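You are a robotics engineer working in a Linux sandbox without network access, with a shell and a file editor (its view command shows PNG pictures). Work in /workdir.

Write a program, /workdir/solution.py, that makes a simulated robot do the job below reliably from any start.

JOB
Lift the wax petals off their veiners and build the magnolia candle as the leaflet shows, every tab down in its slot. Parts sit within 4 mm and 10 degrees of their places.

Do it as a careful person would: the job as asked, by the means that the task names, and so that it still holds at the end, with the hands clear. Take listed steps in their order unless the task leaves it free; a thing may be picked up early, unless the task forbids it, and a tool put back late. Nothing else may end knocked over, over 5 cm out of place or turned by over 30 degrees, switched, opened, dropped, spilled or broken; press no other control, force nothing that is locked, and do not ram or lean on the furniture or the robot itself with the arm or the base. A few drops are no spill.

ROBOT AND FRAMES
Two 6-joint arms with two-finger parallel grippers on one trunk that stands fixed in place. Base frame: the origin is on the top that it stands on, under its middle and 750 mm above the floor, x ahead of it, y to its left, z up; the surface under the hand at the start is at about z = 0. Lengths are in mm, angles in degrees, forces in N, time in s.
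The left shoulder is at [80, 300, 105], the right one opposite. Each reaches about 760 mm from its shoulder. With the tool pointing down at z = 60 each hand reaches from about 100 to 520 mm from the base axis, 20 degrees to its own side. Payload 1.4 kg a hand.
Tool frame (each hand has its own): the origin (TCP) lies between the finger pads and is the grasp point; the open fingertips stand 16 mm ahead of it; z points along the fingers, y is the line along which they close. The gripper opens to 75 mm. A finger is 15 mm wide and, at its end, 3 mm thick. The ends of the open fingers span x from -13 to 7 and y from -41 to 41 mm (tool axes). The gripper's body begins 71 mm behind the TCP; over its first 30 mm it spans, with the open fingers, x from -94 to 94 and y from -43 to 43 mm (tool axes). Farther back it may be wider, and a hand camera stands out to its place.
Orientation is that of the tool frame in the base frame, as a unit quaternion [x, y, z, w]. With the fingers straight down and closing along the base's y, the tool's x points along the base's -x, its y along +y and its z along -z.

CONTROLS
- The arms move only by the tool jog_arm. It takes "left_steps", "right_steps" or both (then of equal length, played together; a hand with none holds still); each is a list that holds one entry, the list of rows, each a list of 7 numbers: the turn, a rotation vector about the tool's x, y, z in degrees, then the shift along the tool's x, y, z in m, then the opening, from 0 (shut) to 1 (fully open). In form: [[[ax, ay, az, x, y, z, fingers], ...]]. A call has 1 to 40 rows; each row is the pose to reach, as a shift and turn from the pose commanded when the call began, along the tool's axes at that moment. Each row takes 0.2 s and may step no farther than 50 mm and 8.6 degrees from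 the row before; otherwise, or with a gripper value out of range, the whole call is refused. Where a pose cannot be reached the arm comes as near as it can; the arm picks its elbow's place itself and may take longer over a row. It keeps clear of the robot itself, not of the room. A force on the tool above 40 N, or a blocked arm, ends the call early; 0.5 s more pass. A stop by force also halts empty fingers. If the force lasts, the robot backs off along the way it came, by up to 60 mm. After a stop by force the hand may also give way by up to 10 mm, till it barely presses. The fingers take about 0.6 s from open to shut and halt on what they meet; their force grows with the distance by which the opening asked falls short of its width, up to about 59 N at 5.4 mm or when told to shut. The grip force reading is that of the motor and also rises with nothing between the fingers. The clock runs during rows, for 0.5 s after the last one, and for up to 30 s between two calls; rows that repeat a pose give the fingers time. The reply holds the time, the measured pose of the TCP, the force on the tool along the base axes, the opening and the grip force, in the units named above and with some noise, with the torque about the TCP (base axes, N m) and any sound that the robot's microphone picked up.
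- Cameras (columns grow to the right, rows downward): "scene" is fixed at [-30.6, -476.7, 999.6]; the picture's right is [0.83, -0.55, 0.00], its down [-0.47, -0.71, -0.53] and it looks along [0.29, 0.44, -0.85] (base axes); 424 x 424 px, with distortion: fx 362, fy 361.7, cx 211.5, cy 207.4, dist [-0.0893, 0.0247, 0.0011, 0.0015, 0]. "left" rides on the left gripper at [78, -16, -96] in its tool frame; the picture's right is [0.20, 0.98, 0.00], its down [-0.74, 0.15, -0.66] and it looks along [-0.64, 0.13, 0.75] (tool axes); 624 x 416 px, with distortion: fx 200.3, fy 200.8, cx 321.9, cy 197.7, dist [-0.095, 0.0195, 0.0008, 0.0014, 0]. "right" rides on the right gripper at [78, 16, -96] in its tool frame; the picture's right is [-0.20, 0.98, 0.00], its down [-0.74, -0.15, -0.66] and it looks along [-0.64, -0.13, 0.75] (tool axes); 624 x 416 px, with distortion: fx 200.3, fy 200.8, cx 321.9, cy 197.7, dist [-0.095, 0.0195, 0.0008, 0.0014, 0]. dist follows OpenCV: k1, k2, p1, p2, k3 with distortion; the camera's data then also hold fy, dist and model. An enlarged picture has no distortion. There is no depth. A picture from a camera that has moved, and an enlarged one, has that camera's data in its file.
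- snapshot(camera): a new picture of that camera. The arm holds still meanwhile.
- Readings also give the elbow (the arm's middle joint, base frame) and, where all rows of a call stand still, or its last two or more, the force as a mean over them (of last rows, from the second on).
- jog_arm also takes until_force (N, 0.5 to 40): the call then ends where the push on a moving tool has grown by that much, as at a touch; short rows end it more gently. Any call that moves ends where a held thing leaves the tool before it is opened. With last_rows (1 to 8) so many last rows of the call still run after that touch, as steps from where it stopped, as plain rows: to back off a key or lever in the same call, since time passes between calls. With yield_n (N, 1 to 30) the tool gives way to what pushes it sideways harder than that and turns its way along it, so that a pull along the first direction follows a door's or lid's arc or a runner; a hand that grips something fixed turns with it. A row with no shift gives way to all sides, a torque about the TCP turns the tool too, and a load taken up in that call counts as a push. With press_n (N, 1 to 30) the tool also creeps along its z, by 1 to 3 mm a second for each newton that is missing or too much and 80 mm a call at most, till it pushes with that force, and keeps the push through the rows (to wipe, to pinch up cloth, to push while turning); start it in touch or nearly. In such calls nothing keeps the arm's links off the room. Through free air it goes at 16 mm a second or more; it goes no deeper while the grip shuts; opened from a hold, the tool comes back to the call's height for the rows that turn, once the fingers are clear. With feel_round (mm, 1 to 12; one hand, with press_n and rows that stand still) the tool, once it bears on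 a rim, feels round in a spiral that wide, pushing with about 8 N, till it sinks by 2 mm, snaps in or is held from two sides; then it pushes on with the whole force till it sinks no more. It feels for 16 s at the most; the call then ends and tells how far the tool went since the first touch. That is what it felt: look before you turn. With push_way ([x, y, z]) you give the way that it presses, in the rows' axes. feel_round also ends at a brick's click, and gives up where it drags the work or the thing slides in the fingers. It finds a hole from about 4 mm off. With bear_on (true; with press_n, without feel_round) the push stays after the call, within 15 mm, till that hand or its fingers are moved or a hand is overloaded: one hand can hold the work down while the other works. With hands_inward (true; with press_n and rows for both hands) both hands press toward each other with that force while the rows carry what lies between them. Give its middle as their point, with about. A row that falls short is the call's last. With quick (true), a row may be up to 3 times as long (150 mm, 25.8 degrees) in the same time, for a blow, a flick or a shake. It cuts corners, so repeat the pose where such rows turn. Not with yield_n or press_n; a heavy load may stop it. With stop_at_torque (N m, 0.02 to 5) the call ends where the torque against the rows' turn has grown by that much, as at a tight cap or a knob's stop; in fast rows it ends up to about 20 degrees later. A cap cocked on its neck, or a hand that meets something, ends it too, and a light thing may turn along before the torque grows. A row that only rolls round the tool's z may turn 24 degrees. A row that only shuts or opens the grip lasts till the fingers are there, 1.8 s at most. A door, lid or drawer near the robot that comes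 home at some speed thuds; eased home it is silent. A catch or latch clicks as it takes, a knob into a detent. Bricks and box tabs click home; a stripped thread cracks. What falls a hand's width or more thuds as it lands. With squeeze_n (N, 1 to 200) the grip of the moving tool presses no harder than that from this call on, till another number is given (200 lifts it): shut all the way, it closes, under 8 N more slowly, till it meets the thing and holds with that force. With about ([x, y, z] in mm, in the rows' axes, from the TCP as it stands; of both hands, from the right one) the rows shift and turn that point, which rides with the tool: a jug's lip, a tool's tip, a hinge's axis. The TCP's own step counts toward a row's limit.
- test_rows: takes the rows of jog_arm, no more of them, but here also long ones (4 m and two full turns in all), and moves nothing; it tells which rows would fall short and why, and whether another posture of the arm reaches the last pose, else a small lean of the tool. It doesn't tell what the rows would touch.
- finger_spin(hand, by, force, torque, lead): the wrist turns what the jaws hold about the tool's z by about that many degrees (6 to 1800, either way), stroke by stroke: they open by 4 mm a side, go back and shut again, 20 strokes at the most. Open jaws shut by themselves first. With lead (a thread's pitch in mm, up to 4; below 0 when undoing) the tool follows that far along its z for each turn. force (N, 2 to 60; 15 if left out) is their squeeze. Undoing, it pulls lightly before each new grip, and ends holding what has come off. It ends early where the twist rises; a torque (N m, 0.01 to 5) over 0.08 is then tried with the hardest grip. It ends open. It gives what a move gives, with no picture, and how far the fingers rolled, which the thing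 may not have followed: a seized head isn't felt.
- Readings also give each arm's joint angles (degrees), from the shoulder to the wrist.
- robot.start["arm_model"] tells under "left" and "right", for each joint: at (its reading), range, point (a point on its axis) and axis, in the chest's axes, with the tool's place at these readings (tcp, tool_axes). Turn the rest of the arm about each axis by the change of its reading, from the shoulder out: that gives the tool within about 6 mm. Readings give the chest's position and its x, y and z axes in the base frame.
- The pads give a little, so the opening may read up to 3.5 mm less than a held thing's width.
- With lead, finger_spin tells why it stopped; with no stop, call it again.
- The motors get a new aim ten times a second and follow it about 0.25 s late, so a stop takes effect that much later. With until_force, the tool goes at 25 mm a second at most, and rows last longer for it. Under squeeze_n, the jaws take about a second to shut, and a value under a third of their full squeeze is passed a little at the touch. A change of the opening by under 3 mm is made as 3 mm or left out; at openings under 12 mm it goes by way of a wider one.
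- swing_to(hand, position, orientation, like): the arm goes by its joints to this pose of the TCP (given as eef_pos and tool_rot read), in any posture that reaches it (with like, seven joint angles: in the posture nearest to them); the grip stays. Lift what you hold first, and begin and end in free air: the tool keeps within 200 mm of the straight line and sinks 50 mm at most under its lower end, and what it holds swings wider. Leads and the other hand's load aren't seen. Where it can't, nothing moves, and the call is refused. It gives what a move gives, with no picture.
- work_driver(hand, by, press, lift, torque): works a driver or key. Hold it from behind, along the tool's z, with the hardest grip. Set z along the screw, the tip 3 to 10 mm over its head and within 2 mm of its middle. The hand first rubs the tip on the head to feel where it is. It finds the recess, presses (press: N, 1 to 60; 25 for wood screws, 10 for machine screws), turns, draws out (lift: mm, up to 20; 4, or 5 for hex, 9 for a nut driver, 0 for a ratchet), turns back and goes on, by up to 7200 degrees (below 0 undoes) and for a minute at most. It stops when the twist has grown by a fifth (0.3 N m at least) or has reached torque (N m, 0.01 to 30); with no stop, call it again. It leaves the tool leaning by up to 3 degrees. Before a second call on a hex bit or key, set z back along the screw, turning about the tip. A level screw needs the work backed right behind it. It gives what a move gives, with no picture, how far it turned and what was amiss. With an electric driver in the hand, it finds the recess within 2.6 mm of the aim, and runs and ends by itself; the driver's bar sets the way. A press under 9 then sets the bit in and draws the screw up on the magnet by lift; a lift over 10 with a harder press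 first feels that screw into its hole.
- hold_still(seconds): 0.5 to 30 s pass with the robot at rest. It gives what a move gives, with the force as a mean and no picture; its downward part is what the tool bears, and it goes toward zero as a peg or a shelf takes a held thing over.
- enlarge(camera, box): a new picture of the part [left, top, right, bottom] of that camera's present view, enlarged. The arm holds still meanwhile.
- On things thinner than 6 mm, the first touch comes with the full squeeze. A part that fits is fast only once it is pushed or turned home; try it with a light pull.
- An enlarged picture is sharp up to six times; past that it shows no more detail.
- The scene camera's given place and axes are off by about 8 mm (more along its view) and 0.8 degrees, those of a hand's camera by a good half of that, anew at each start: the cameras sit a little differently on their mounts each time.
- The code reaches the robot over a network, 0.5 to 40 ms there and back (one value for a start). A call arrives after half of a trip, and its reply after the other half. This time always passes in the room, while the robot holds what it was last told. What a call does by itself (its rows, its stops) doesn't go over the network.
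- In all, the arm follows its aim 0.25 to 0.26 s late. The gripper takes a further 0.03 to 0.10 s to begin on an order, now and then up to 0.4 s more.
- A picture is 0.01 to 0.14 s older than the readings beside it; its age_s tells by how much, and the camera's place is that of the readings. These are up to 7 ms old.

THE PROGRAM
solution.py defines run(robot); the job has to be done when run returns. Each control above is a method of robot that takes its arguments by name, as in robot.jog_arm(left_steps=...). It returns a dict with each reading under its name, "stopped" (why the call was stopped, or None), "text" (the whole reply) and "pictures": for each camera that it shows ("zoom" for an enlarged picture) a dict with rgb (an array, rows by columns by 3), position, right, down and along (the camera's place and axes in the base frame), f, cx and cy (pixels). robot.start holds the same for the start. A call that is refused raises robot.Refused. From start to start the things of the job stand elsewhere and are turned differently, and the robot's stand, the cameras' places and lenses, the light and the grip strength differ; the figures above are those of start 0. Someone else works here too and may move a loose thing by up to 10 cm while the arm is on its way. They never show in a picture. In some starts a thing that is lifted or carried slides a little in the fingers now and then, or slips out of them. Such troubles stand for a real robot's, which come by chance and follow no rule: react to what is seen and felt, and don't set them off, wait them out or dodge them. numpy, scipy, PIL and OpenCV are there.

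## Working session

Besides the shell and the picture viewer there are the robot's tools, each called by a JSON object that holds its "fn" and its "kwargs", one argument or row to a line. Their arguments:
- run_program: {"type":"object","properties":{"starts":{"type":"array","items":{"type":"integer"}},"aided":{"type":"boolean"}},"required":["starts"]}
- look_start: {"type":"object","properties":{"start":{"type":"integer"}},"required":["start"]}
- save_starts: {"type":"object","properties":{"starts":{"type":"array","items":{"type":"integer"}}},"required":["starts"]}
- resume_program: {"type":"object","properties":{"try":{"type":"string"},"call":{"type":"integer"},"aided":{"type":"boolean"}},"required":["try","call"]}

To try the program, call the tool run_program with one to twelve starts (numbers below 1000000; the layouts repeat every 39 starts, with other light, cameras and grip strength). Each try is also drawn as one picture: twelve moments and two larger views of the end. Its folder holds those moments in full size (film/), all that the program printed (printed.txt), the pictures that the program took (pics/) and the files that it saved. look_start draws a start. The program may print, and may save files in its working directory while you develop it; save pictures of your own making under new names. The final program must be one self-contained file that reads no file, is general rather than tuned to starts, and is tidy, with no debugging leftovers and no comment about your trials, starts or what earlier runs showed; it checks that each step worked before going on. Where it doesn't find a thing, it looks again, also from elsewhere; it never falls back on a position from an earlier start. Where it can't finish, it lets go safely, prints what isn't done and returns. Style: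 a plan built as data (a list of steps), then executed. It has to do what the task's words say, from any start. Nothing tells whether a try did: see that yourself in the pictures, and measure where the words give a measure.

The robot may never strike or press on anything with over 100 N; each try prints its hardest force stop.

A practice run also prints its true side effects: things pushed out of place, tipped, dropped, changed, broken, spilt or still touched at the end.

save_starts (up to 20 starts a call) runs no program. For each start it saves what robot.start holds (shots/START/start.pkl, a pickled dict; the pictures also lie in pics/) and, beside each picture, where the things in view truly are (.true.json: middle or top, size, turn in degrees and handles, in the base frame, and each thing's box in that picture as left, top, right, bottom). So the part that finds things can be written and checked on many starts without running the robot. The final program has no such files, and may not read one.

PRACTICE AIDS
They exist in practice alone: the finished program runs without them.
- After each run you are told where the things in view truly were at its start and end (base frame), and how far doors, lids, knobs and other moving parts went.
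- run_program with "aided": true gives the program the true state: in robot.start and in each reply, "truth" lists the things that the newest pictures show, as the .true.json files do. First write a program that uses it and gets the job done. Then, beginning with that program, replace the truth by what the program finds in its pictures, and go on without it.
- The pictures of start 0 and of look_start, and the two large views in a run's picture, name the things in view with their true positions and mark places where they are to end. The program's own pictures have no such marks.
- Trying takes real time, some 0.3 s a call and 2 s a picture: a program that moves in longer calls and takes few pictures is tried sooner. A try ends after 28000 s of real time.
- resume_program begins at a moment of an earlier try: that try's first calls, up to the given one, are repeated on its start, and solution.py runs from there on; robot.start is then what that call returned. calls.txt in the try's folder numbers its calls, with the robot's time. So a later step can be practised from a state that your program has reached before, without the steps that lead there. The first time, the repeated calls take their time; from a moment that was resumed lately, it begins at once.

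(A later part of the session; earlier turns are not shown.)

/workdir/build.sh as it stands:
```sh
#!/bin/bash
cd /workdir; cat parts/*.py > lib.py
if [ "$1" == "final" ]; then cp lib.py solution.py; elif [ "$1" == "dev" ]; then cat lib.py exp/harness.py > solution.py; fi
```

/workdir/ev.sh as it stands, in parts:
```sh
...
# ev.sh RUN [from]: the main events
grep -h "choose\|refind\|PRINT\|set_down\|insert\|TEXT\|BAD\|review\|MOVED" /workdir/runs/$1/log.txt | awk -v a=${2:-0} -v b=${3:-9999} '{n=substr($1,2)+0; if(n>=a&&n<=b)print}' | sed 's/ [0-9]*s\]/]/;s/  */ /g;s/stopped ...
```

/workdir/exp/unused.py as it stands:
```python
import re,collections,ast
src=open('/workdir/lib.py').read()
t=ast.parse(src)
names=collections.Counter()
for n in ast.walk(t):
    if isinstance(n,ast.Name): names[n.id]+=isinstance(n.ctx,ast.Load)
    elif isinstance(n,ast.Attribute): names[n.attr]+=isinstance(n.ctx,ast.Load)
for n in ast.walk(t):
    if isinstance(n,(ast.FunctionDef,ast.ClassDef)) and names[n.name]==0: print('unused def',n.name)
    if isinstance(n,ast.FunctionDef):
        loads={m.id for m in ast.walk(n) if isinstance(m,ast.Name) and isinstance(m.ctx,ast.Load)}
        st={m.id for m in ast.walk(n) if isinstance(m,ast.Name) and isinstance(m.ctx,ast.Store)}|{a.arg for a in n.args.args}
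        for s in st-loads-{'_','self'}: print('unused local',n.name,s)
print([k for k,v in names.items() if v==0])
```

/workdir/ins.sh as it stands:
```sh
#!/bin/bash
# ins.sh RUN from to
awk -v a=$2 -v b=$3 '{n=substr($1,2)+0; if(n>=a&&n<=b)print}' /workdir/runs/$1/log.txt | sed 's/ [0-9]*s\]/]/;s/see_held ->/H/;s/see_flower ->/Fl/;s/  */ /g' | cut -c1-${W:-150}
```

{"fn": "run_program", "kwargs": {
  "starts": [65,66,67,78,79,80,81,82,83,84,94,103],
  "aided": true
}}

```text
start 65: the program ran to its end; ended at 1161 s after 684 calls; force stops 0; side effects: none; picture: runs/066_start65/film.png
truly, at the start (base frame, mm): large white petal middle [181.0, 232.0, 2.0], turned -124.0 degrees; large white petal middle [117.0, 510.0, 2.0], turned 147.0 degrees; large white petal middle [415.0, 129.0, 2.0], turned 151.0 degrees; small pink petal middle [211.0, 143.0, 2.0], turned 167.0 degrees; small pink petal middle [492.0, 54.0, 2.0], turned 40.0 degrees; small pink petal middle [286.0, -109.0, 30.0], turned -79.0 degrees; small pink petal middle [400.0, -214.0, 2.0], turned -112.0 degrees; small pink petal middle [376.0, -8.0, 2.0], turned 146.0 degrees; yellow candle heart middle [509.0, -75.0, 26.0], turned -174.0 degrees; flower base middle [335.0, 245.0, 18.0], turned -90.0 degrees; large casting veiner middle [399.0, 445.0, 19.0], turned 0.0 degrees; large casting veiner middle [274.0, 415.0, 19.0], turned 0.0 degrees; peg block middle [395.0, -125.0, 8.0], turned -90.0 degrees; leaflet middle [625.0, 250.0, 133.0], turned -89.0 degrees; small casting veiner middle [272.0, -130.0, 22.0], turned 24.0 degrees; large casting veiner middle [399.0, 530.0, 19.0], turned 0.0 degrees
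truly, at the end (base frame, mm): large white petal middle [316.0, 304.0, 39.0], turned 108.0 degrees; large white petal middle [385.0, 281.0, 39.0], turned 36.0 degrees; large white petal middle [385.0, 209.0, 39.0], turned -36.0 degrees; large white petal middle [316.0, 187.0, 39.0], turned -108.0 degrees; large white petal middle [273.0, 245.0, 39.0], turned 180.0 degrees; small pink petal middle [306.0, 266.0, 52.0], turned 144.0 degrees; small pink petal middle [346.0, 279.0, 52.0], turned 72.0 degrees; small pink petal middle [306.0, 224.0, 52.0], turned -144.0 degrees; small pink petal middle [371.0, 245.0, 52.0], turned 0.0 degrees; small pink petal middle [347.0, 211.0, 52.0], turned -72.0 degrees; yellow candle heart middle [335.0, 245.0, 50.0], turned 168.0 degrees; large casting veiner middle [274.0, 415.0, 19.0], turned 0.0 degrees; large casting veiner middle [274.0, 500.0, 19.0], turned 0.0 degrees; small casting veiner middle [272.0, -130.0, 22.0], turned 24.0 degrees; large casting veiner middle [274.0, 585.0, 19.0], turned 0.0 degrees; large casting veiner middle [399.0, 445.0, 19.0], turned 0.0 degrees
seat pink petal 1 of 5: something is in the right hand's way
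The magnolia candle is built.

start 66: the program ran to its end; ended at 1402 s after 790 calls; force stops 0; side effects: none; picture: runs/066_start66/film.png
truly, at the start (base frame, mm): large white petal middle [512.0, 564.0, 2.0], turned 26.0 degrees; large white petal middle [157.0, 409.0, 2.0], turned 33.0 degrees; large white petal middle [132.0, 635.0, 2.0], turned -100.0 degrees; large white petal middle [113.0, 507.0, 2.0], turned -71.0 degrees; large white petal middle [427.0, 363.0, 2.0], turned -48.0 degrees; small pink petal middle [465.0, -62.0, 2.0], turned -104.0 degrees; small pink petal middle [117.0, -40.0, 2.0], turned -33.0 degrees; small pink petal middle [175.0, -146.0, 2.0], turned 135.0 degrees; small pink petal middle [536.0, -142.0, 2.0], turned -44.0 degrees; small pink petal middle [355.0, 106.0, 2.0], turned -3.0 degrees; yellow candle heart middle [273.0, -234.0, 26.0], turned 88.0 degrees; flower base middle [335.0, 245.0, 18.0], turned -90.0 degrees; large casting veiner middle [399.0, 445.0, 19.0], turned 0.0 degrees; large casting veiner middle [274.0, 415.0, 19.0], turned 0.0 degrees; peg block middle [395.0, -125.0, 8.0], turned -90.0 degrees; leaflet middle [610.0, 235.0, 133.0], turned -87.0 degrees
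truly, at the end (base frame, mm): large white petal middle [385.0, 209.0, 39.0], turned -36.0 degrees; large white petal middle [385.0, 281.0, 39.0], turned 36.0 degrees; large white petal middle [273.0, 245.0, 39.0], turned -180.0 degrees; large white petal middle [316.0, 187.0, 39.0], turned -108.0 degrees; large white petal middle [315.0, 303.0, 39.0], turned 108.0 degrees; small pink petal middle [371.0, 245.0, 52.0], turned 0.0 degrees; small pink petal middle [346.0, 279.0, 52.0], turned 72.0 degrees; small pink petal middle [306.0, 224.0, 52.0], turned -144.0 degrees; small pink petal middle [306.0, 266.0, 52.0], turned 144.0 degrees; small pink petal middle [346.0, 211.0, 52.0], turned -72.0 degrees; yellow candle heart middle [335.0, 245.0, 50.0], turned -72.0 degrees; large casting veiner middle [274.0, 415.0, 19.0], turned 0.0 degrees; large casting veiner middle [274.0, 500.0, 19.0], turned 0.0 degrees; large casting veiner middle [274.0, 585.0, 19.0], turned 0.0 degrees; flower base middle [335.0, 245.0, 18.0], turned -90.0 degrees; small casting veiner middle [267.0, -95.0, 22.0], turned 0.0 degrees
seat pink petal 3 of 5: the pink petal isn't where it was
seat pink petal 4 of 5: something is in the left hand's way
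seat pink petal 4 of 5: something is in the left hand's way
seat pink petal 5 of 5: the pink petal isn't where it was
The magnolia candle is built.

start 67: the program ran to its end; ended at 1380 s after 805 calls; force stops 0; side effects: none; picture: runs/066_start67/film.png
truly, at the start (base frame, mm): large white petal middle [612.0, 98.0, 2.0], turned 74.0 degrees; large white petal middle [179.0, -245.0, 2.0], turned 106.0 degrees; large white petal middle [393.0, 295.0, 2.0], turned -59.0 degrees; large white petal middle [466.0, -79.0, 2.0], turned -176.0 degrees; large white petal middle [372.0, 157.0, 15.0], turned 9.0 degrees; small pink petal middle [154.0, -358.0, 2.0], turned -111.0 degrees; small pink petal middle [139.0, -574.0, 2.0], turned -82.0 degrees; small pink petal middle [410.0, -307.0, 2.0], turned -64.0 degrees; small pink petal middle [320.0, -271.0, 2.0], turned -35.0 degrees; small pink petal middle [371.0, -619.0, 2.0], turned -106.0 degrees; yellow candle heart middle [194.0, -414.0, 26.0], turned -23.0 degrees; small casting veiner middle [267.0, -495.0, 22.0], turned 0.0 degrees; small casting veiner middle [267.0, -410.0, 22.0], turned 0.0 degrees; large casting veiner middle [397.0, 154.0, 19.0], turned -3.0 degrees; large casting veiner middle [274.0, 185.0, 19.0], turned 0.0 degrees; peg block middle [395.0, -525.0, 8.0], turned -90.0 degrees
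truly, at the end (base frame, mm): large white petal middle [316.0, -97.0, 39.0], turned 108.0 degrees; large white petal middle [385.0, -119.0, 39.0], turned 36.0 degrees; large white petal middle [385.0, -191.0, 39.0], turned -36.0 degrees; large white petal middle [316.0, -213.0, 39.0], turned -108.0 degrees; large white petal middle [274.0, -155.0, 39.0], turned -180.0 degrees; small pink petal middle [306.0, -134.0, 52.0], turned 144.0 degrees; small pink petal middle [346.0, -121.0, 52.0], turned 72.0 degrees; small pink petal middle [306.0, -176.0, 52.0], turned -144.0 degrees; small pink petal middle [346.0, -189.0, 52.0], turned -72.0 degrees; small pink petal middle [371.0, -155.0, 52.0], turned 0.0 degrees; yellow candle heart middle [335.0, -155.0, 50.0], turned -44.0 degrees; small casting veiner middle [267.0, -410.0, 22.0], turned 0.0 degrees; small casting veiner middle [267.0, -325.0, 22.0], turned 0.0 degrees; small casting veiner middle [267.0, -495.0, 22.0], turned 0.0 degrees; large casting veiner middle [274.0, 185.0, 19.0], turned 0.0 degrees; small casting veiner middle [392.0, -440.0, 22.0], turned 0.0 degrees
seat white petal 2 of 5: the right arm stopped short: None
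seat white petal 4 of 5: the white petal can't be made out between the fingers
The magnolia candle is built.

start 78: the program ran to its end; ended at 1190 s after 703 calls; force stops 0; side effects: none; picture: runs/066_start78/film.png
truly, at the start (base frame, mm): large white petal middle [193.0, 114.0, 2.0], turned 24.0 degrees; large white petal middle [171.0, 290.0, 5.0], turned 96.0 degrees; large white petal middle [296.0, 485.0, 2.0], turned -126.0 degrees; large white petal middle [479.0, 293.0, 2.0], turned 84.0 degrees; large white petal middle [463.0, 111.0, 2.0], turned 150.0 degrees; small pink petal middle [456.0, -45.0, 2.0], turned -165.0 degrees; small pink petal middle [242.0, 24.0, 2.0], turned 12.0 degrees; small pink petal middle [253.0, -343.0, 2.0], turned 84.0 degrees; small pink petal middle [338.0, -51.0, 2.0], turned 81.0 degrees; small pink petal middle [153.0, -120.0, 2.0], turned 80.0 degrees; yellow candle heart middle [501.0, -409.0, 26.0], turned 30.0 degrees; large casting veiner middle [399.0, 330.0, 19.0], turned 0.0 degrees; large casting veiner middle [399.0, 245.0, 19.0], turned 0.0 degrees; peg block middle [395.0, -325.0, 8.0], turned -90.0 degrees; small casting veiner middle [392.0, -240.0, 22.0], turned 0.0 degrees; small casting veiner middle [267.0, -295.0, 22.0], turned 0.0 degrees
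truly, at the end (base frame, mm): large white petal middle [316.0, -13.0, 39.0], turned -108.0 degrees; large white petal middle [385.0, 9.0, 39.0], turned -36.0 degrees; large white petal middle [316.0, 103.0, 39.0], turned 108.0 degrees; large white petal middle [385.0, 81.0, 39.0], turned 36.0 degrees; large white petal middle [273.0, 45.0, 39.0], turned -180.0 degrees; small pink petal middle [371.0, 45.0, 52.0], turned 0.0 degrees; small pink petal middle [306.0, 66.0, 52.0], turned 144.0 degrees; small pink petal middle [346.0, 79.0, 52.0], turned 72.0 degrees; small pink petal middle [347.0, 11.0, 52.0], turned -72.0 degrees; small pink petal middle [306.0, 24.0, 52.0], turned -144.0 degrees; yellow candle heart middle [335.0, 45.0, 50.0], turned 88.0 degrees; large casting veiner middle [274.0, 385.0, 19.0], turned 0.0 degrees; large casting veiner middle [215.0, 300.0, 19.0], turned -12.0 degrees; small casting veiner middle [267.0, -295.0, 22.0], turned 0.0 degrees; large casting veiner middle [274.0, 215.0, 19.0], turned 0.0 degrees; large casting veiner middle [399.0, 330.0, 19.0], turned 0.0 degrees
The magnolia candle is built.

start 79: the program ran to its end; ended at 1256 s after 724 calls; force stops 0; side effects: none; picture: runs/066_start79/film.png
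truly, at the start (base frame, mm): large white petal middle [168.0, 114.0, 2.0], turned 175.0 degrees; large white petal middle [139.0, 198.0, 2.0], turned 155.0 degrees; large white petal middle [168.0, 401.0, 2.0], turned 38.0 degrees; large white petal middle [480.0, 334.0, 2.0], turned 89.0 degrees; large white petal middle [452.0, 145.0, 2.0], turned 121.0 degrees; small pink petal middle [223.0, -61.0, 2.0], turned -167.0 degrees; small pink petal middle [231.0, 15.0, 2.0], turned -96.0 degrees; small pink petal middle [131.0, -182.0, 2.0], turned -81.0 degrees; small pink petal middle [409.0, -66.0, 2.0], turned 20.0 degrees; small pink petal middle [463.0, -398.0, 2.0], turned -65.0 degrees; yellow candle heart middle [253.0, -378.0, 26.0], turned -134.0 degrees; large casting veiner middle [399.0, 330.0, 19.0], turned 0.0 degrees; large casting veiner middle [399.0, 245.0, 19.0], turned 0.0 degrees; peg block middle [395.0, -325.0, 8.0], turned -90.0 degrees; small casting veiner middle [392.0, -240.0, 22.0], turned 0.0 degrees; large casting veiner middle [274.0, 300.0, 19.0], turned 0.0 degrees
truly, at the end (base frame, mm): large white petal middle [385.0, 81.0, 39.0], turned 36.0 degrees; large white petal middle [316.0, 104.0, 39.0], turned 108.0 degrees; large white petal middle [316.0, -14.0, 39.0], turned -108.0 degrees; large white petal middle [385.0, 9.0, 39.0], turned -36.0 degrees; large white petal middle [274.0, 45.0, 39.0], turned 180.0 degrees; small pink petal middle [306.0, 66.0, 52.0], turned 144.0 degrees; small pink petal middle [346.0, 11.0, 52.0], turned -72.0 degrees; small pink petal middle [371.0, 46.0, 52.0], turned 0.0 degrees; small pink petal middle [306.0, 24.0, 52.0], turned -144.0 degrees; small pink petal middle [347.0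, 79.0, 52.0], turned 72.0 degrees; yellow candle heart middle [335.0, 45.0, 50.0], turned 43.0 degrees; large casting veiner middle [274.0, 385.0, 19.0], turned 0.0 degrees; small casting veiner middle [267.0, -295.0, 22.0], turned 0.0 degrees; large casting veiner middle [274.0, 300.0, 19.0], turned 0.0 degrees; small casting veiner middle [267.0, -210.0, 22.0], turned 0.0 degrees; large casting veiner middle [274.0, 215.0, 19.0], turned 0.0 degrees
seat pink petal 3 of 5: the pink petal isn't where it was
seat pink petal 3 of 5: the right arm stopped short: None
The magnolia candle is built.

start 80: the program ran to its end; ended at 1279 s after 740 calls; force stops 0; side effects: none; picture: runs/066_start80/film.png
truly, at the start (base frame, mm): large white petal middle [171.0, 236.0, 2.0], turned 47.0 degrees; large white petal middle [142.0, 554.0, 2.0], turned 16.0 degrees; large white petal middle [489.0, 429.0, 2.0], turned -18.0 degrees; large white petal middle [476.0, 219.0, 2.0], turned -92.0 degrees; small pink petal middle [235.0, -284.0, 2.0], turned 81.0 degrees; small pink petal middle [267.0, 252.0, 2.0], turned 172.0 degrees; small pink petal middle [173.0, -37.0, 2.0], turned 158.0 degrees; small pink petal middle [464.0, 59.0, 2.0], turned 157.0 degrees; small pink petal middle [359.0, -277.0, 2.0], turned 73.0 degrees; yellow candle heart middle [371.0, 54.0, 26.0], turned 14.0 degrees; large casting veiner middle [399.0, 345.0, 19.0], turned 0.0 degrees; peg block middle [395.0, -225.0, 8.0], turned -90.0 degrees; large casting veiner middle [274.0, 315.0, 19.0], turned 0.0 degrees; large casting veiner middle [399.0, 430.0, 19.0], turned 0.0 degrees; small casting veiner middle [392.0, -140.0, 22.0], turned 0.0 degrees; flower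 base middle [335.0, 145.0, 18.0], turned -90.0 degrees
truly, at the end (base frame, mm): large white petal middle [385.0, 181.0, 39.0], turned 36.0 degrees; large white petal middle [316.0, 86.0, 39.0], turned -108.0 degrees; large white petal middle [385.0, 109.0, 39.0], turned -36.0 degrees; large white petal middle [316.0, 203.0, 39.0], turned 108.0 degrees; large white petal middle [273.0, 145.0, 39.0], turned -180.0 degrees; small pink petal middle [371.0, 145.0, 52.0], turned 0.0 degrees; small pink petal middle [346.0, 179.0, 52.0], turned 72.0 degrees; small pink petal middle [347.0, 111.0, 52.0], turned -72.0 degrees; small pink petal middle [306.0, 166.0, 52.0], turned 144.0 degrees; small pink petal middle [306.0, 124.0, 52.0], turned -144.0 degrees; yellow candle heart middle [335.0, 145.0, 50.0], turned -46.0 degrees; large casting veiner middle [274.0, 400.0, 19.0], turned 0.0 degrees; large casting veiner middle [274.0, 485.0, 19.0], turned 0.0 degrees; small casting veiner middle [267.0, -195.0, 22.0], turned 0.0 degrees; large casting veiner middle [274.0, 315.0, 19.0], turned 0.0 degrees; peg block middle [396.0, -224.0, 8.0], turned -89.0 degrees
seat pink petal 5 of 5: something is in the left hand's way
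The magnolia candle is built.

start 81: the program ran to its end; ended at 1493 s after 839 calls; force stops 0; side effects: none; picture: runs/066_start81/film.png
truly, at the start (base frame, mm): large white petal middle [273.0, 126.0, 27.0], turned 3.0 degrees; large white petal middle [240.0, 209.0, 27.0], turned -7.0 degrees; large white petal middle [374.0, 338.0, 2.0], turned 60.0 degrees; large white petal middle [212.0, 13.0, 2.0], turned 121.0 degrees; large white petal middle [463.0, -27.0, 2.0], turned -77.0 degrees; small pink petal middle [460.0, -370.0, 2.0], turned -167.0 degrees; small pink petal middle [465.0, -146.0, 2.0], turned 95.0 degrees; small pink petal middle [353.0, -173.0, 2.0], turned -171.0 degrees; small pink petal middle [197.0, -372.0, 2.0], turned -104.0 degrees; small pink petal middle [181.0, -95.0, 2.0], turned 79.0 degrees; yellow candle heart middle [445.0, -284.0, 26.0], turned -85.0 degrees; small casting veiner middle [392.0, -255.0, 22.0], turned 0.0 degrees; small casting veiner middle [392.0, -340.0, 22.0], turned 0.0 degrees; large casting veiner middle [399.0, 230.0, 19.0], turned 0.0 degrees; large casting veiner middle [274.0, 285.0, 19.0], turned 0.0 degrees; small casting veiner middle [267.0, -310.0, 22.0], turned 0.0 degrees
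truly, at the end (base frame, mm): large white petal middle [316.0, 4.0, 39.0], turned 108.0 degrees; large white petal middle [273.0, -55.0, 39.0], turned -180.0 degrees; large white petal middle [316.0, -113.0, 39.0], turned -108.0 degrees; large white petal middle [385.0, -19.0, 39.0], turned 36.0 degrees; large white petal middle [385.0, -91.0, 39.0], turned -36.0 degrees; small pink petal middle [306.0, -76.0, 52.0], turned -144.0 degrees; small pink petal middle [371.0, -56.0, 52.0], turned 0.0 degrees; small pink petal middle [306.0, -34.0, 52.0], turned 144.0 degrees; small pink petal middle [347.0, -21.0, 52.0], turned 72.0 degrees; small pink petal middle [346.0, -89.0, 52.0], turned -72.0 degrees; yellow candle heart middle [335.0, -55.0, 50.0], turned -48.0 degrees; small casting veiner middle [267.0, -395.0, 22.0], turned 0.0 degrees; small casting veiner middle [267.0, -310.0, 22.0], turned 0.0 degrees; large casting veiner middle [274.0, 285.0, 19.0], turned 0.0 degrees; peg block middle [395.0, -425.0, 8.0], turned -90.0 degrees; small casting veiner middle [267.0, -225.0, 22.0], turned 0.0 degrees
seat white petal 2 of 5: the right arm stopped short: stopped in row 10 (right hand): the held thing left the tool; the commanded pose is now the measured one
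seat pink petal 5 of 5: the fingers missed the pink petal
seat pink petal 5 of 5: the pink petal isn't where it was
The magnolia candle is built.

start 82: the program ran to its end; ended at 1092 s after 633 calls; force stops 0; side effects: none; picture: runs/066_start82/film.png
truly, at the start (base frame, mm): large white petal middle [413.0, 190.0, 2.0], turned 49.0 degrees; large white petal middle [400.0, 470.0, 2.0], turned -29.0 degrees; large white petal middle [418.0, 293.0, 2.0], turned -134.0 degrees; large white petal middle [327.0, 366.0, 27.0], turned -4.0 degrees; small pink petal middle [443.0, -229.0, 2.0], turned -119.0 degrees; small pink petal middle [401.0, -17.0, 2.0], turned 86.0 degrees; small pink petal middle [392.0, -350.0, 2.0], turned 175.0 degrees; small pink petal middle [433.0, -134.0, 2.0], turned 40.0 degrees; small pink petal middle [100.0, 32.0, 2.0], turned 84.0 degrees; yellow candle heart middle [103.0, -157.0, 26.0], turned -82.0 degrees; large casting veiner middle [349.0, 295.0, 19.0], turned 0.0 degrees; peg block middle [345.0, -275.0, 8.0], turned -90.0 degrees; large casting veiner middle [317.0, 366.0, 19.0], turned -4.0 degrees; small casting veiner middle [342.0, -190.0, 22.0], turned 0.0 degrees; large casting veiner middle [224.0, 265.0, 19.0], turned 0.0 degrees; large casting veiner middle [224.0, 350.0, 19.0], turned 0.0 degrees
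truly, at the end (base frame, mm): large white petal middle [335.0, 131.0, 39.0], turned 36.0 degrees; large white petal middle [266.0, 37.0, 39.0], turned -108.0 degrees; large white petal middle [223.0, 95.0, 39.0], turned -180.0 degrees; large white petal middle [266.0, 153.0, 39.0], turned 108.0 degrees; large white petal middle [335.0, 59.0, 39.0], turned -36.0 degrees; small pink petal middle [256.0, 74.0, 52.0], turned -144.0 degrees; small pink petal middle [296.0, 61.0, 52.0], turned -72.0 degrees; small pink petal middle [256.0, 116.0, 52.0], turned 144.0 degrees; small pink petal middle [321.0, 95.0, 52.0], turned 0.0 degrees; small pink petal middle [296.0, 129.0, 52.0], turned 72.0 degrees; yellow candle heart middle [285.0, 95.0, 50.0], turned -1.0 degrees; large casting veiner middle [148.0, 455.0, 19.0], turned 23.0 degrees; large casting veiner middle [224.0, 350.0, 19.0], turned 0.0 degrees; small casting veiner middle [217.0, -245.0, 22.0], turned 0.0 degrees; peg block middle [345.0, -275.0, 8.0], turned -90.0 degrees; large casting veiner middle [318.0, 367.0, 19.0], turned -5.0 degrees
seat white petal 5 of 5: something is in the left hand's way
The magnolia candle is built.

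start 83: the program ran to its end; ended at 1185 s after 718 calls; force stops 0; side effects: none; picture: runs/066_start83/film.png
truly, at the start (base frame, mm): large white petal middle [323.0, -38.0, 2.0], turned -121.0 degrees; large white petal middle [303.0, 92.0, 27.0], turned 2.0 degrees; large white petal middle [505.0, 156.0, 2.0], turned 166.0 degrees; large white petal middle [116.0, 147.0, 2.0], turned 93.0 degrees; large white petal middle [167.0, 11.0, 2.0], turned 158.0 degrees; small pink petal middle [343.0, -283.0, 2.0], turned -166.0 degrees; small pink petal middle [540.0, -510.0, 2.0], turned 148.0 degrees; small pink petal middle [142.0, -473.0, 2.0], turned 121.0 degrees; small pink petal middle [428.0, -601.0, 2.0], turned 162.0 degrees; small pink petal middle [544.0, -401.0, 2.0], turned 108.0 degrees; small casting veiner middle [267.0, -495.0, 22.0], turned 0.0 degrees; large casting veiner middle [274.0, 185.0, 19.0], turned 0.0 degrees; large casting veiner middle [399.0, 130.0, 19.0], turned 0.0 degrees; small casting veiner middle [267.0, -410.0, 22.0], turned 0.0 degrees; large casting veiner middle [293.0, 92.0, 19.0], turned 2.0 degrees; peg block middle [395.0, -525.0, 8.0], turned -90.0 degrees
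truly, at the end (base frame, mm): large white petal middle [316.0, -214.0, 39.0], turned -108.0 degrees; large white petal middle [385.0, -119.0, 39.0], turned 36.0 degrees; large white petal middle [385.0, -191.0, 39.0], turned -36.0 degrees; large white petal middle [274.0, -155.0, 39.0], turned -180.0 degrees; large white petal middle [316.0, -97.0, 39.0], turned 108.0 degrees; small pink petal middle [306.0, -176.0, 52.0], turned -144.0 degrees; small pink petal middle [306.0, -134.0, 52.0], turned 144.0 degrees; small pink petal middle [346.0, -121.0, 52.0], turned 72.0 degrees; small pink petal middle [346.0, -189.0, 52.0], turned -72.0 degrees; small pink petal middle [371.0, -156.0, 52.0], turned 0.0 degrees; yellow candle heart middle [335.0, -155.0, 50.0], turned -156.0 degrees; small casting veiner middle [267.0, -410.0, 22.0], turned 0.0 degrees; small casting veiner middle [267.0, -325.0, 22.0], turned 0.0 degrees; small casting veiner middle [267.0, -495.0, 22.0], turned 0.0 degrees; large casting veiner middle [274.0, 185.0, 19.0], turned 0.0 degrees; small casting veiner middle [392.0, -440.0, 22.0], turned 0.0 degrees
seat pink petal 5 of 5: the pink petal won't go down in its slot
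The magnolia candle is built.

start 84: the program ran to its end; ended at 1380 s after 771 calls; force stops 0; side effects: none; picture: runs/066_start84/film.png
truly, at the start (base frame, mm): large white petal middle [171.0, 188.0, 2.0], turned 53.0 degrees; large white petal middle [456.0, 35.0, 2.0], turned 97.0 degrees; large white petal middle [238.0, 385.0, 27.0], turned 16.0 degrees; large white petal middle [440.0, 177.0, 2.0], turned 101.0 degrees; large white petal middle [304.0, 480.0, 2.0], turned 147.0 degrees; small pink petal middle [435.0, -76.0, 2.0], turned -110.0 degrees; small pink petal middle [559.0, -354.0, 2.0], turned -131.0 degrees; small pink petal middle [499.0, -228.0, 2.0], turned -103.0 degrees; small pink petal middle [197.0, 32.0, 2.0], turned -116.0 degrees; small pink petal middle [146.0, -54.0, 2.0], turned -135.0 degrees; yellow candle heart middle [470.0, -267.0, 26.0], turned -179.0 degrees; large casting veiner middle [399.0, 330.0, 19.0], turned 0.0 degrees; large casting veiner middle [399.0, 245.0, 19.0], turned 0.0 degrees; peg block middle [395.0, -325.0, 8.0], turned -90.0 degrees; small casting veiner middle [392.0, -240.0, 22.0], turned 0.0 degrees; large casting veiner middle [274.0, 300.0, 19.0], turned 0.0 degrees
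truly, at the end (base frame, mm): large white petal middle [316.0, 103.0, 39.0], turned 108.0 degrees; large white petal middle [385.0, 81.0, 39.0], turned 36.0 degrees; large white petal middle [316.0, -14.0, 39.0], turned -108.0 degrees; large white petal middle [273.0, 45.0, 39.0], turned -180.0 degrees; large white petal middle [385.0, 9.0, 39.0], turned -36.0 degrees; small pink petal middle [346.0, 11.0, 52.0], turned -72.0 degrees; small pink petal middle [306.0, 24.0, 52.0], turned -144.0 degrees; small pink petal middle [347.0, 79.0, 52.0], turned 72.0 degrees; small pink petal middle [306.0, 66.0, 52.0], turned 144.0 degrees; small pink petal middle [371.0, 45.0, 52.0], turned 0.0 degrees; yellow candle heart middle [335.0, 45.0, 50.0], turned -119.0 degrees; large casting veiner middle [229.0, 382.0, 19.0], turned 16.0 degrees; large casting veiner middle [274.0, 300.0, 19.0], turned 0.0 degrees; small casting veiner middle [267.0, -295.0, 22.0], turned 0.0 degrees; large casting veiner middle [274.0, 215.0, 19.0], turned 0.0 degrees; small casting veiner middle [267.0, -210.0, 22.0], turned 0.0 degrees
seat pink petal 5 of 5: something is in the right hand's way
The magnolia candle is built.

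start 94: the program ran to its end; ended at 1314 s after 755 calls; force stops 0; side effects: none; picture: runs/066_start94/film.png
truly, at the start (base frame, mm): large white petal middle [258.0, 320.0, 7.0], turned -77.0 degrees; large white petal middle [195.0, 181.0, 2.0], turned 94.0 degrees; large white petal middle [137.0, 462.0, 15.0], turned 101.0 degrees; large white petal middle [428.0, 363.0, 15.0], turned -144.0 degrees; large white petal middle [441.0, 268.0, 2.0], turned 51.0 degrees; small pink petal middle [509.0, -115.0, 2.0], turned -118.0 degrees; small pink petal middle [207.0, 33.0, 2.0], turned -171.0 degrees; small pink petal middle [322.0, -286.0, 2.0], turned -84.0 degrees; small pink petal middle [332.0, 28.0, 2.0], turned -153.0 degrees; small pink petal middle [461.0, 182.0, 2.0], turned 31.0 degrees; yellow candle heart middle [427.0, 28.0, 26.0], turned -57.0 degrees; large casting veiner middle [399.0, 345.0, 19.0], turned 0.0 degrees; peg block middle [395.0, -225.0, 8.0], turned -90.0 degrees; large casting veiner middle [294.0, 315.0, 19.0], turned 0.0 degrees; large casting veiner middle [399.0, 430.0, 19.0], turned 0.0 degrees; small casting veiner middle [392.0, -140.0, 22.0], turned 0.0 degrees
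truly, at the end (base frame, mm): large white petal middle [385.0, 181.0, 39.0], turned 36.0 degrees; large white petal middle [316.0, 86.0, 39.0], turned -108.0 degrees; large white petal middle [316.0, 203.0, 39.0], turned 108.0 degrees; large white petal middle [273.0, 145.0, 39.0], turned -180.0 degrees; large white petal middle [385.0, 109.0, 39.0], turned -36.0 degrees; small pink petal middle [346.0, 111.0, 52.0], turned -72.0 degrees; small pink petal middle [306.0, 124.0, 52.0], turned -144.0 degrees; small pink petal middle [346.0, 179.0, 52.0], turned 72.0 degrees; small pink petal middle [306.0, 166.0, 52.0], turned 144.0 degrees; small pink petal middle [371.0, 145.0, 52.0], turned 0.0 degrees; yellow candle heart middle [335.0, 145.0, 50.0], turned 156.0 degrees; large casting veiner middle [150.0, 472.0, 19.0], turned 22.0 degrees; large casting veiner middle [274.0, 400.0, 19.0], turned 0.0 degrees; small casting veiner middle [267.0, -195.0, 22.0], turned 0.0 degrees; large casting veiner middle [299.0, 312.0, 19.0], turned 3.0 degrees; peg block middle [395.0, -225.0, 8.0], turned -90.0 degrees
The magnolia candle is built.

start 103: the program ran to its end; ended at 1530 s after 877 calls; force stops 0; side effects: none; picture: runs/066_start103/film.png
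truly, at the start (base frame, mm): large white petal middle [219.0, 108.0, 2.0], turned -133.0 degrees; large white petal middle [267.0, 254.0, 8.0], turned 130.0 degrees; large white petal middle [376.0, 419.0, 2.0], turned 157.0 degrees; large white petal middle [354.0, 121.0, 2.0], turned -171.0 degrees; large white petal middle [490.0, 319.0, 2.0], turned 154.0 degrees; small pink petal middle [317.0, -128.0, 2.0], turned -3.0 degrees; small pink petal middle [435.0, -72.0, 2.0], turned 2.0 degrees; small pink petal middle [116.0, -353.0, 2.0], turned 85.0 degrees; small pink petal middle [443.0, -231.0, 2.0], turned -34.0 degrees; small pink petal middle [363.0, -458.0, 2.0], turned 163.0 degrees; yellow candle heart middle [230.0, -466.0, 26.0], turned 47.0 degrees; large casting veiner middle [349.0, 280.0, 19.0], turned 0.0 degrees; peg block middle [345.0, -375.0, 8.0], turned -90.0 degrees; small casting veiner middle [217.0, -345.0, 22.0], turned 0.0 degrees; large casting veiner middle [322.0, 164.0, 19.0], turned -4.0 degrees; large casting veiner middle [224.0, 335.0, 19.0], turned 0.0 degrees
truly, at the end (base frame, mm): large white petal middle [266.0, 54.0, 39.0], turned 108.0 degrees; large white petal middle [335.0, -41.0, 39.0], turned -36.0 degrees; large white petal middle [224.0, -5.0, 39.0], turned -180.0 degrees; large white petal middle [335.0, 31.0, 39.0], turned 36.0 degrees; large white petal middle [266.0, -64.0, 39.0], turned -108.0 degrees; small pink petal middle [256.0, -26.0, 52.0], turned -144.0 degrees; small pink petal middle [296.0, 29.0, 52.0], turned 72.0 degrees; small pink petal middle [321.0, -5.0, 52.0], turned 0.0 degrees; small pink petal middle [297.0, -39.0, 52.0], turned -72.0 degrees; small pink petal middle [256.0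, 16.0, 52.0], turned 144.0 degrees; yellow candle heart middle [285.0, -5.0, 50.0], turned -154.0 degrees; small casting veiner middle [217.0, -345.0, 22.0], turned 0.0 degrees; large casting veiner middle [224.0, 335.0, 19.0], turned 0.0 degrees; small casting veiner middle [217.0, -260.0, 22.0], turned 0.0 degrees; peg block middle [345.0, -375.0, 8.0], turned -90.0 degrees; large casting veiner middle [224.0, 250.0, 19.0], turned 0.0 degrees
seat pink petal 1 of 5: the right arm stopped short: stopped in row 9 (right hand): the held thing left the tool; the commanded pose is now the measured one
seat pink petal 3 of 5: the pink petal isn't where it was
The magnolia candle is built.
```

```bash
cd /workdir && cp -r parts src/parts_066; grep "MOVED" runs/066_start*/log.txt | cut -c6-170 | sed 's/\/log.txt//'; for r in 65 66 80 82 84; do echo == $r; grep -B7 "PRINT.*in the.*way" runs/066_start$r/log.txt | grep -v "Fl\|see_flower\|take_stock\|check_seated\|see_held\|review" | sed 's/  */ /g' | cut -c1-170; done
```

```text
066_start94:[248 498s] MOVED large casting veiner [294. 315.  19.] -> [298. 313.  19.] total 4.47 mm 2.00 deg
== 65
[385 662s] insert 3 pink petal right B phi -38 side 1 at [17.3 -0.03 29.92]
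[392 671s] PRINT seat pink petal 1 of 5: something is in the right hand's way
== 66
[633 1093s] inspect -> left pink petal True 0.82 [174.73 457.16 12.94] yaw 150 tilt 57.3 roll 0.7 low 4.59 true [178.0, 468.0, 2.0] yaw 150.0 tilt 59
[633 1093s] choose -> pink petal None [174.73 457.16 12.94] left A phi 22 side 0 at [24.14 0. 31.72] cost 2.4 left 2.5
[637 1108s] measure -> 0.87 [175.33 458.07 11.76] yaw 150 tilt 57.8 roll 0.2 low 3.54
[638 1109s] settle -> [ 0.42 -0.21 0.48 0.23 1.03 0.36]
[639 1109s] measure -> 0.87 [174.97 458.01 11.38] yaw 150 tilt 57.9 roll 0.3 low 3.17
[644 1115s] settle -> [ 0.44 0.67 0.07 -2.11 0.93 -2.71]
[644 1115s] PRINT seat pink petal 4 of 5: something is in the left hand's way
--
[656 1148s] measure -> 0.87 [175.09 459.59 10.73] yaw 150 tilt 57.9 roll 0.4 low 2.51
[657 1150s] settle -> [-0.11 0.15 0.11 0.46 0.15 0.66]
[658 1150s] measure -> 0.85 [175.14 459.4 10.63] yaw 150 tilt 57.9 roll 0.2 low 2.42
[659 1151s] settle -> [ 0.15 -0.07 -0.1 0.98 0.68 -0.09]
[659 1151s] close_on [ 38. -8. 136. 48. 1. 69.] B phi 60 side 0 at [ 2.86 1.12 -8.82] F [-1.2 0.5 2.6]
[662 1155s] set_down [148.86 -4.76 7.86] yaw 60 tilt 59.8 roll 0.0
[666 1166s] PRINT seat pink petal 4 of 5: something is in the left hand's way
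== 80
[647 1105s] inspect -> right pink petal True 0.89 [157.37 61.46 9.56] yaw 150 tilt 58.5 roll -0.5 low 1.44 true [132.0, 70.0, 2.0] yaw 150.0 tilt 59
[647 1105s] choose -> pink petal None [157.37 61.46 9.56] left B phi 22 side 0 at [23.22 -0. 31.34] cost 2.6 left 2.5
[652 1122s] measure -> 0.88 [157.14 59.6 10.38] yaw 150 tilt 59.8 roll 0.8 low 2.47
[653 1124s] settle -> [-0.03 -0.05 -0.18 -0.05 -0.84 1.35]
[654 1124s] measure -> 0.92 [156.98 59.09 10.73] yaw 150 tilt 60.0 roll 0.9 low 2.84
[659 1129s] settle -> [-0.78 0.13 0.32 -1.31 -3.48 -0.13]
[659 1129s] PRINT seat pink petal 5 of 5: something is in the left hand's way
== 82
[273 494s] choose -> white petal None [197.51 523.22 15.3 ] left B phi 23 side 17 at [60.16 20.04 43.56] PUSH [-18.5 32.04 0. ] cost 20.5 left 1.1
[276 507s] measure -> 0.85 [196.58 521.01 15.01] yaw -85 tilt 34.3 roll -34.9 low 0.86
[277 509s] settle -> [ 0.04 -0.18 -0.06 1. 1.78 0.5 ]
[278 509s] measure -> 0.86 [196.44 521.26 14.65] yaw -85 tilt 34.2 roll -34.9 low 0.59
[280 511s] settle -> [ 0.05 -0.14 0.23 0.97 1. -0.04]
[282 514s] PRINT seat white petal 5 of 5: something is in the left hand's way
== 84
[655 1150s] choose -> pink petal None [ 569.06 -336.66 4.38] right B phi 52 side 0 at [25.03 -0. 32.38] cost 5.2 left 1.6
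[661 1170s] measure -> 0.92 [ 568.99 -336.38 4.16] yaw -129 tilt 59.4 roll -0.2 low -3.79
[662 1172s] settle -> [ 0.2 0.05 0.09 -0.31 0.11 0.08]
[663 1172s] measure -> 0.89 [ 569.44 -335.51 5.19] yaw -129 tilt 59.4 roll -0.2 low -2.75
[665 1174s] PRINT seat pink petal 5 of 5: something is in the right hand's way
```

```bash
cd /workdir && W=175 ./ins.sh 066_start65 384 402; echo; n=$(grep "won't" runs/066_start83/log.txt | head -1 | sed 's/^\[\([0-9]*\).*/\1/'); W=150 ./ins.sh 066_start83 $((n-22)) $((n+1)); grep -B3 "short: None" runs/066_start{67,79}/log.txt -h | cut -c1-260
```

```text
[385] H 0.77 w 38.10 B phi -38 side 1 at [17.3 -0.03 29.92] F [-0.2 -0.5 -1.4]
[385] insert 3 pink petal right B phi -38 side 1 at [17.3 -0.03 29.92]
[387] Fl 0.68 [ 0.1 -0.14 0.05 2.27 -0.54 0.6 ]
[387] H 0.64 w 38.10 B phi -38 side 1 at [17.5 -0.13 30.24] foot [ 4.68 -4.46 52.05] yaw 0 tilt 1.0 roll -0.3 F [-1.6 -6. -1.5]
[389] Fl 0.60 [-0.04 -0.07 -0.14 2.35 -1.32 2.04]
[389] H 0.72 w 38.10 B phi -39 side 1 at [17.73 -0.06 30.24] foot [ 3.25 -1.27 5.78] yaw 0 tilt -1.4 roll 0.2 F [1.9 8.2 2.5]
[391] Fl 0.63 [-0.04 -0.24 -0.17 2.43 -0.93 2.1 ]
[391] H 0.73 w 38.10 B phi -39 side 1 at [17.89 -0.04 30.2 ] foot [ 1.99 -0.34 -0.2 ] yaw 0 tilt -0.6 roll 0.1 F [1.9 7.3 0.9]
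[392] PRINT seat pink petal 1 of 5: something is in the right hand's way
[392] back_off 38.10
[394] insert 3 pink petal right B phi -39 side 1 at [17.89 -0.04 30.2 ]
[396] Fl 0.66 [-0.09 -0.2 0.21 -0.32 -0.35 0.56]
[396] H 0.67 w 38.10 B phi -38 side 1 at [18.09 -0.09 30.37] foot [-0.28 -0.33 51.64] yaw -0 tilt 1.0 roll -0.8 F [-1.3 -4.7 -1.1]
[398] Fl 0.60 [ 0.02 -0.04 -0.11 1.51 -0.58 2.01]
[398] H 0.74 w 38.10 B phi -39 side 1 at [18.14 -0.08 30.31] foot [3.45 1.48 8.42] yaw 0 tilt -1.1 roll 0.4 F [2. 7.5 1.7]
[400] Fl 0.66 [-0.09 -0.26 -0. 0.28 0.08 2.17]
[400] H 0.73 w 38.10 B phi -39 side 1 at [18.2 -0.08 30.27] foot [1.03 0.63 1.42] yaw 0 tilt -0.5 roll 0.1 F [1.9 7.4 2.3]
[402] settle -> [-0.17 -0.52 0.3 0.39 0.12 0.51]

[647] settle -> [-2.58 -1.07 -1.15 -0.02 -0.63 -0.03]
[648] Fl 0.46 [-0.18 0.11 -0.02 0.05 0.15 -0.25]
[648] H 0.81 w 38.20 A phi 29 side -5 at [21.89 0.02 32.58] foot [0.8 1.23 4.59] yaw 1 tilt 1.0 roll 3.0 F [-0.9 0. -0.6]
[654] settle -> [-0.51 -0.02 -2.44 -0.2 -0.3 0.16]
[655] Fl 0.44 [-0.14 0.05 0.08 0.06 0.52 -0.21]
[655] H 0.82 w 38.20 A phi 29 side -5 at [21.85 0.05 32.65] foot [1.31 0.19 4.2 ] yaw 2 tilt -0.2 roll 0.4 F [-1. -2. 0.1]
[657] Fl 0.46 [-0.15 0.21 0.01 -0.1 -0.11 -0.67]
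[657] H 0.76 w 38.20 A phi 29 side -5 at [21.88 0.01 32.73] foot [ 0.48 -0.33 -1.7 ] yaw 3 tilt 0.7 roll -0.3 F [-0.1 -0.6 2.1]
[659] Fl 0.40 [-0.12 0.15 0.05 -0.04 0.33 0.06]
[659] H 0.69 w 38.20 A phi 30 side -5 at [21.97 -0.02 32.74] foot [-0.06 0.6 -6.34] yaw 0 tilt 0.9 roll 0.2 F [2.2 1.3 1.4]
[659] enter -> True 0
[661] Fl 0.36 [-0.13 0.14 0.01 -0.34 0.12 -0.05]
[661] H 0.73 w 38.20 A phi 33 side -5 at [21.48 0.21 33.35] foot [ 2.33 -0.02 -8.28] yaw -0 tilt 2.1 roll -0.3 F [2.2 0.7 2.6]
[663] Fl 0.36 [-0.28 0.19 0.1 -0.12 0.04 -0.54]
[663] H 0.63 w 38.20 A phi 35 side -5 at [21.47 0.21 33.35] foot [ 2.52 0.15 -8.25] yaw -0 tilt 1.4 roll -0.1 F [3.4 1.3 3.4]
[665] Fl 0.34 [-0.34 -0.08 0.08 0.14 -0.01 -0.52]
[665] H 0.83 w 38.20 A phi 43 side -4 at [20.9 0.3 33.46] foot [-0.54 1.05 -6.68] yaw -2 tilt 6.6 roll 0.5 F [2.6 1.6 2. ]
[667] Fl 0.38 [-0.28 0.15 0.08 0.2 0.02 -0.67]
[667] H 0.58 w 38.20 A phi 49 side -3 at [20.07 0.35 33.85] foot [ 1.52 -0.52 -8.01] yaw 0 tilt 5.0 roll -1.2 F [2.9 0.7 3. ]
[667] PRINT seat pink petal 5 of 5: the pink petal won't go down in its slot
[667] back_off 38.20
[216 415s] choose -> white petal None [ 183.02 -272.33   15.61] right B phi 40 side 0 at [36.05 -0.   21.73]  cost 4.7 left 4.2
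[220 423s] measure -> 0.87 [ 181.89 -270.69   11.67] yaw 107 tilt 39.3 roll 0.1 low 0.03
[221 425s] TEXT right hand out of reach, approached as far as the arm can: row 5 (row 5: the arm would meet the robot's body; short by 4.0 mm and 0.0 degrees)
[222 426s] PRINT seat white petal 2 of 5: the right arm stopped short: None
--
[543 935s] settle -> [ 0.04 -0.28  0.04 -0.37 -0.76  0.31]
[544 935s] measure -> 0.94 [211.33 -91.25   9.95] yaw 150 tilt 59.6 roll 0.8 low 2.00
[545 937s] TEXT right hand out of reach, approached as far as the arm can: row 3 (row 3: the arm would meet the robot's body; short by 4.0 mm and 0.0 degrees)
[546 937s] PRINT seat pink petal 3 of 5: the right arm stopped short: None
```

```bash
cd /workdir && ./build.sh final && python3 exp/unused.py && awk 'length > 120 {print FNR": "length}' solution.py; grep -n -i "truth\|open(\|pickle\|import time\|debug\|TODO\|start [0-9]\|trial" solution.py; grep -n "print(" solution.py; wc -l solution.py; python3 -c "import solution"; cp solution.py src/final_067.py
```

```text
unused def run
unused def __post_init__
['_']
2278:            print(f"{step.name}: {setback}")
2292:    print("Not done: " + "; ".join(step.name for step in not_done) if not_done else "The magnolia candle is built.")
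2292 solution.py
```

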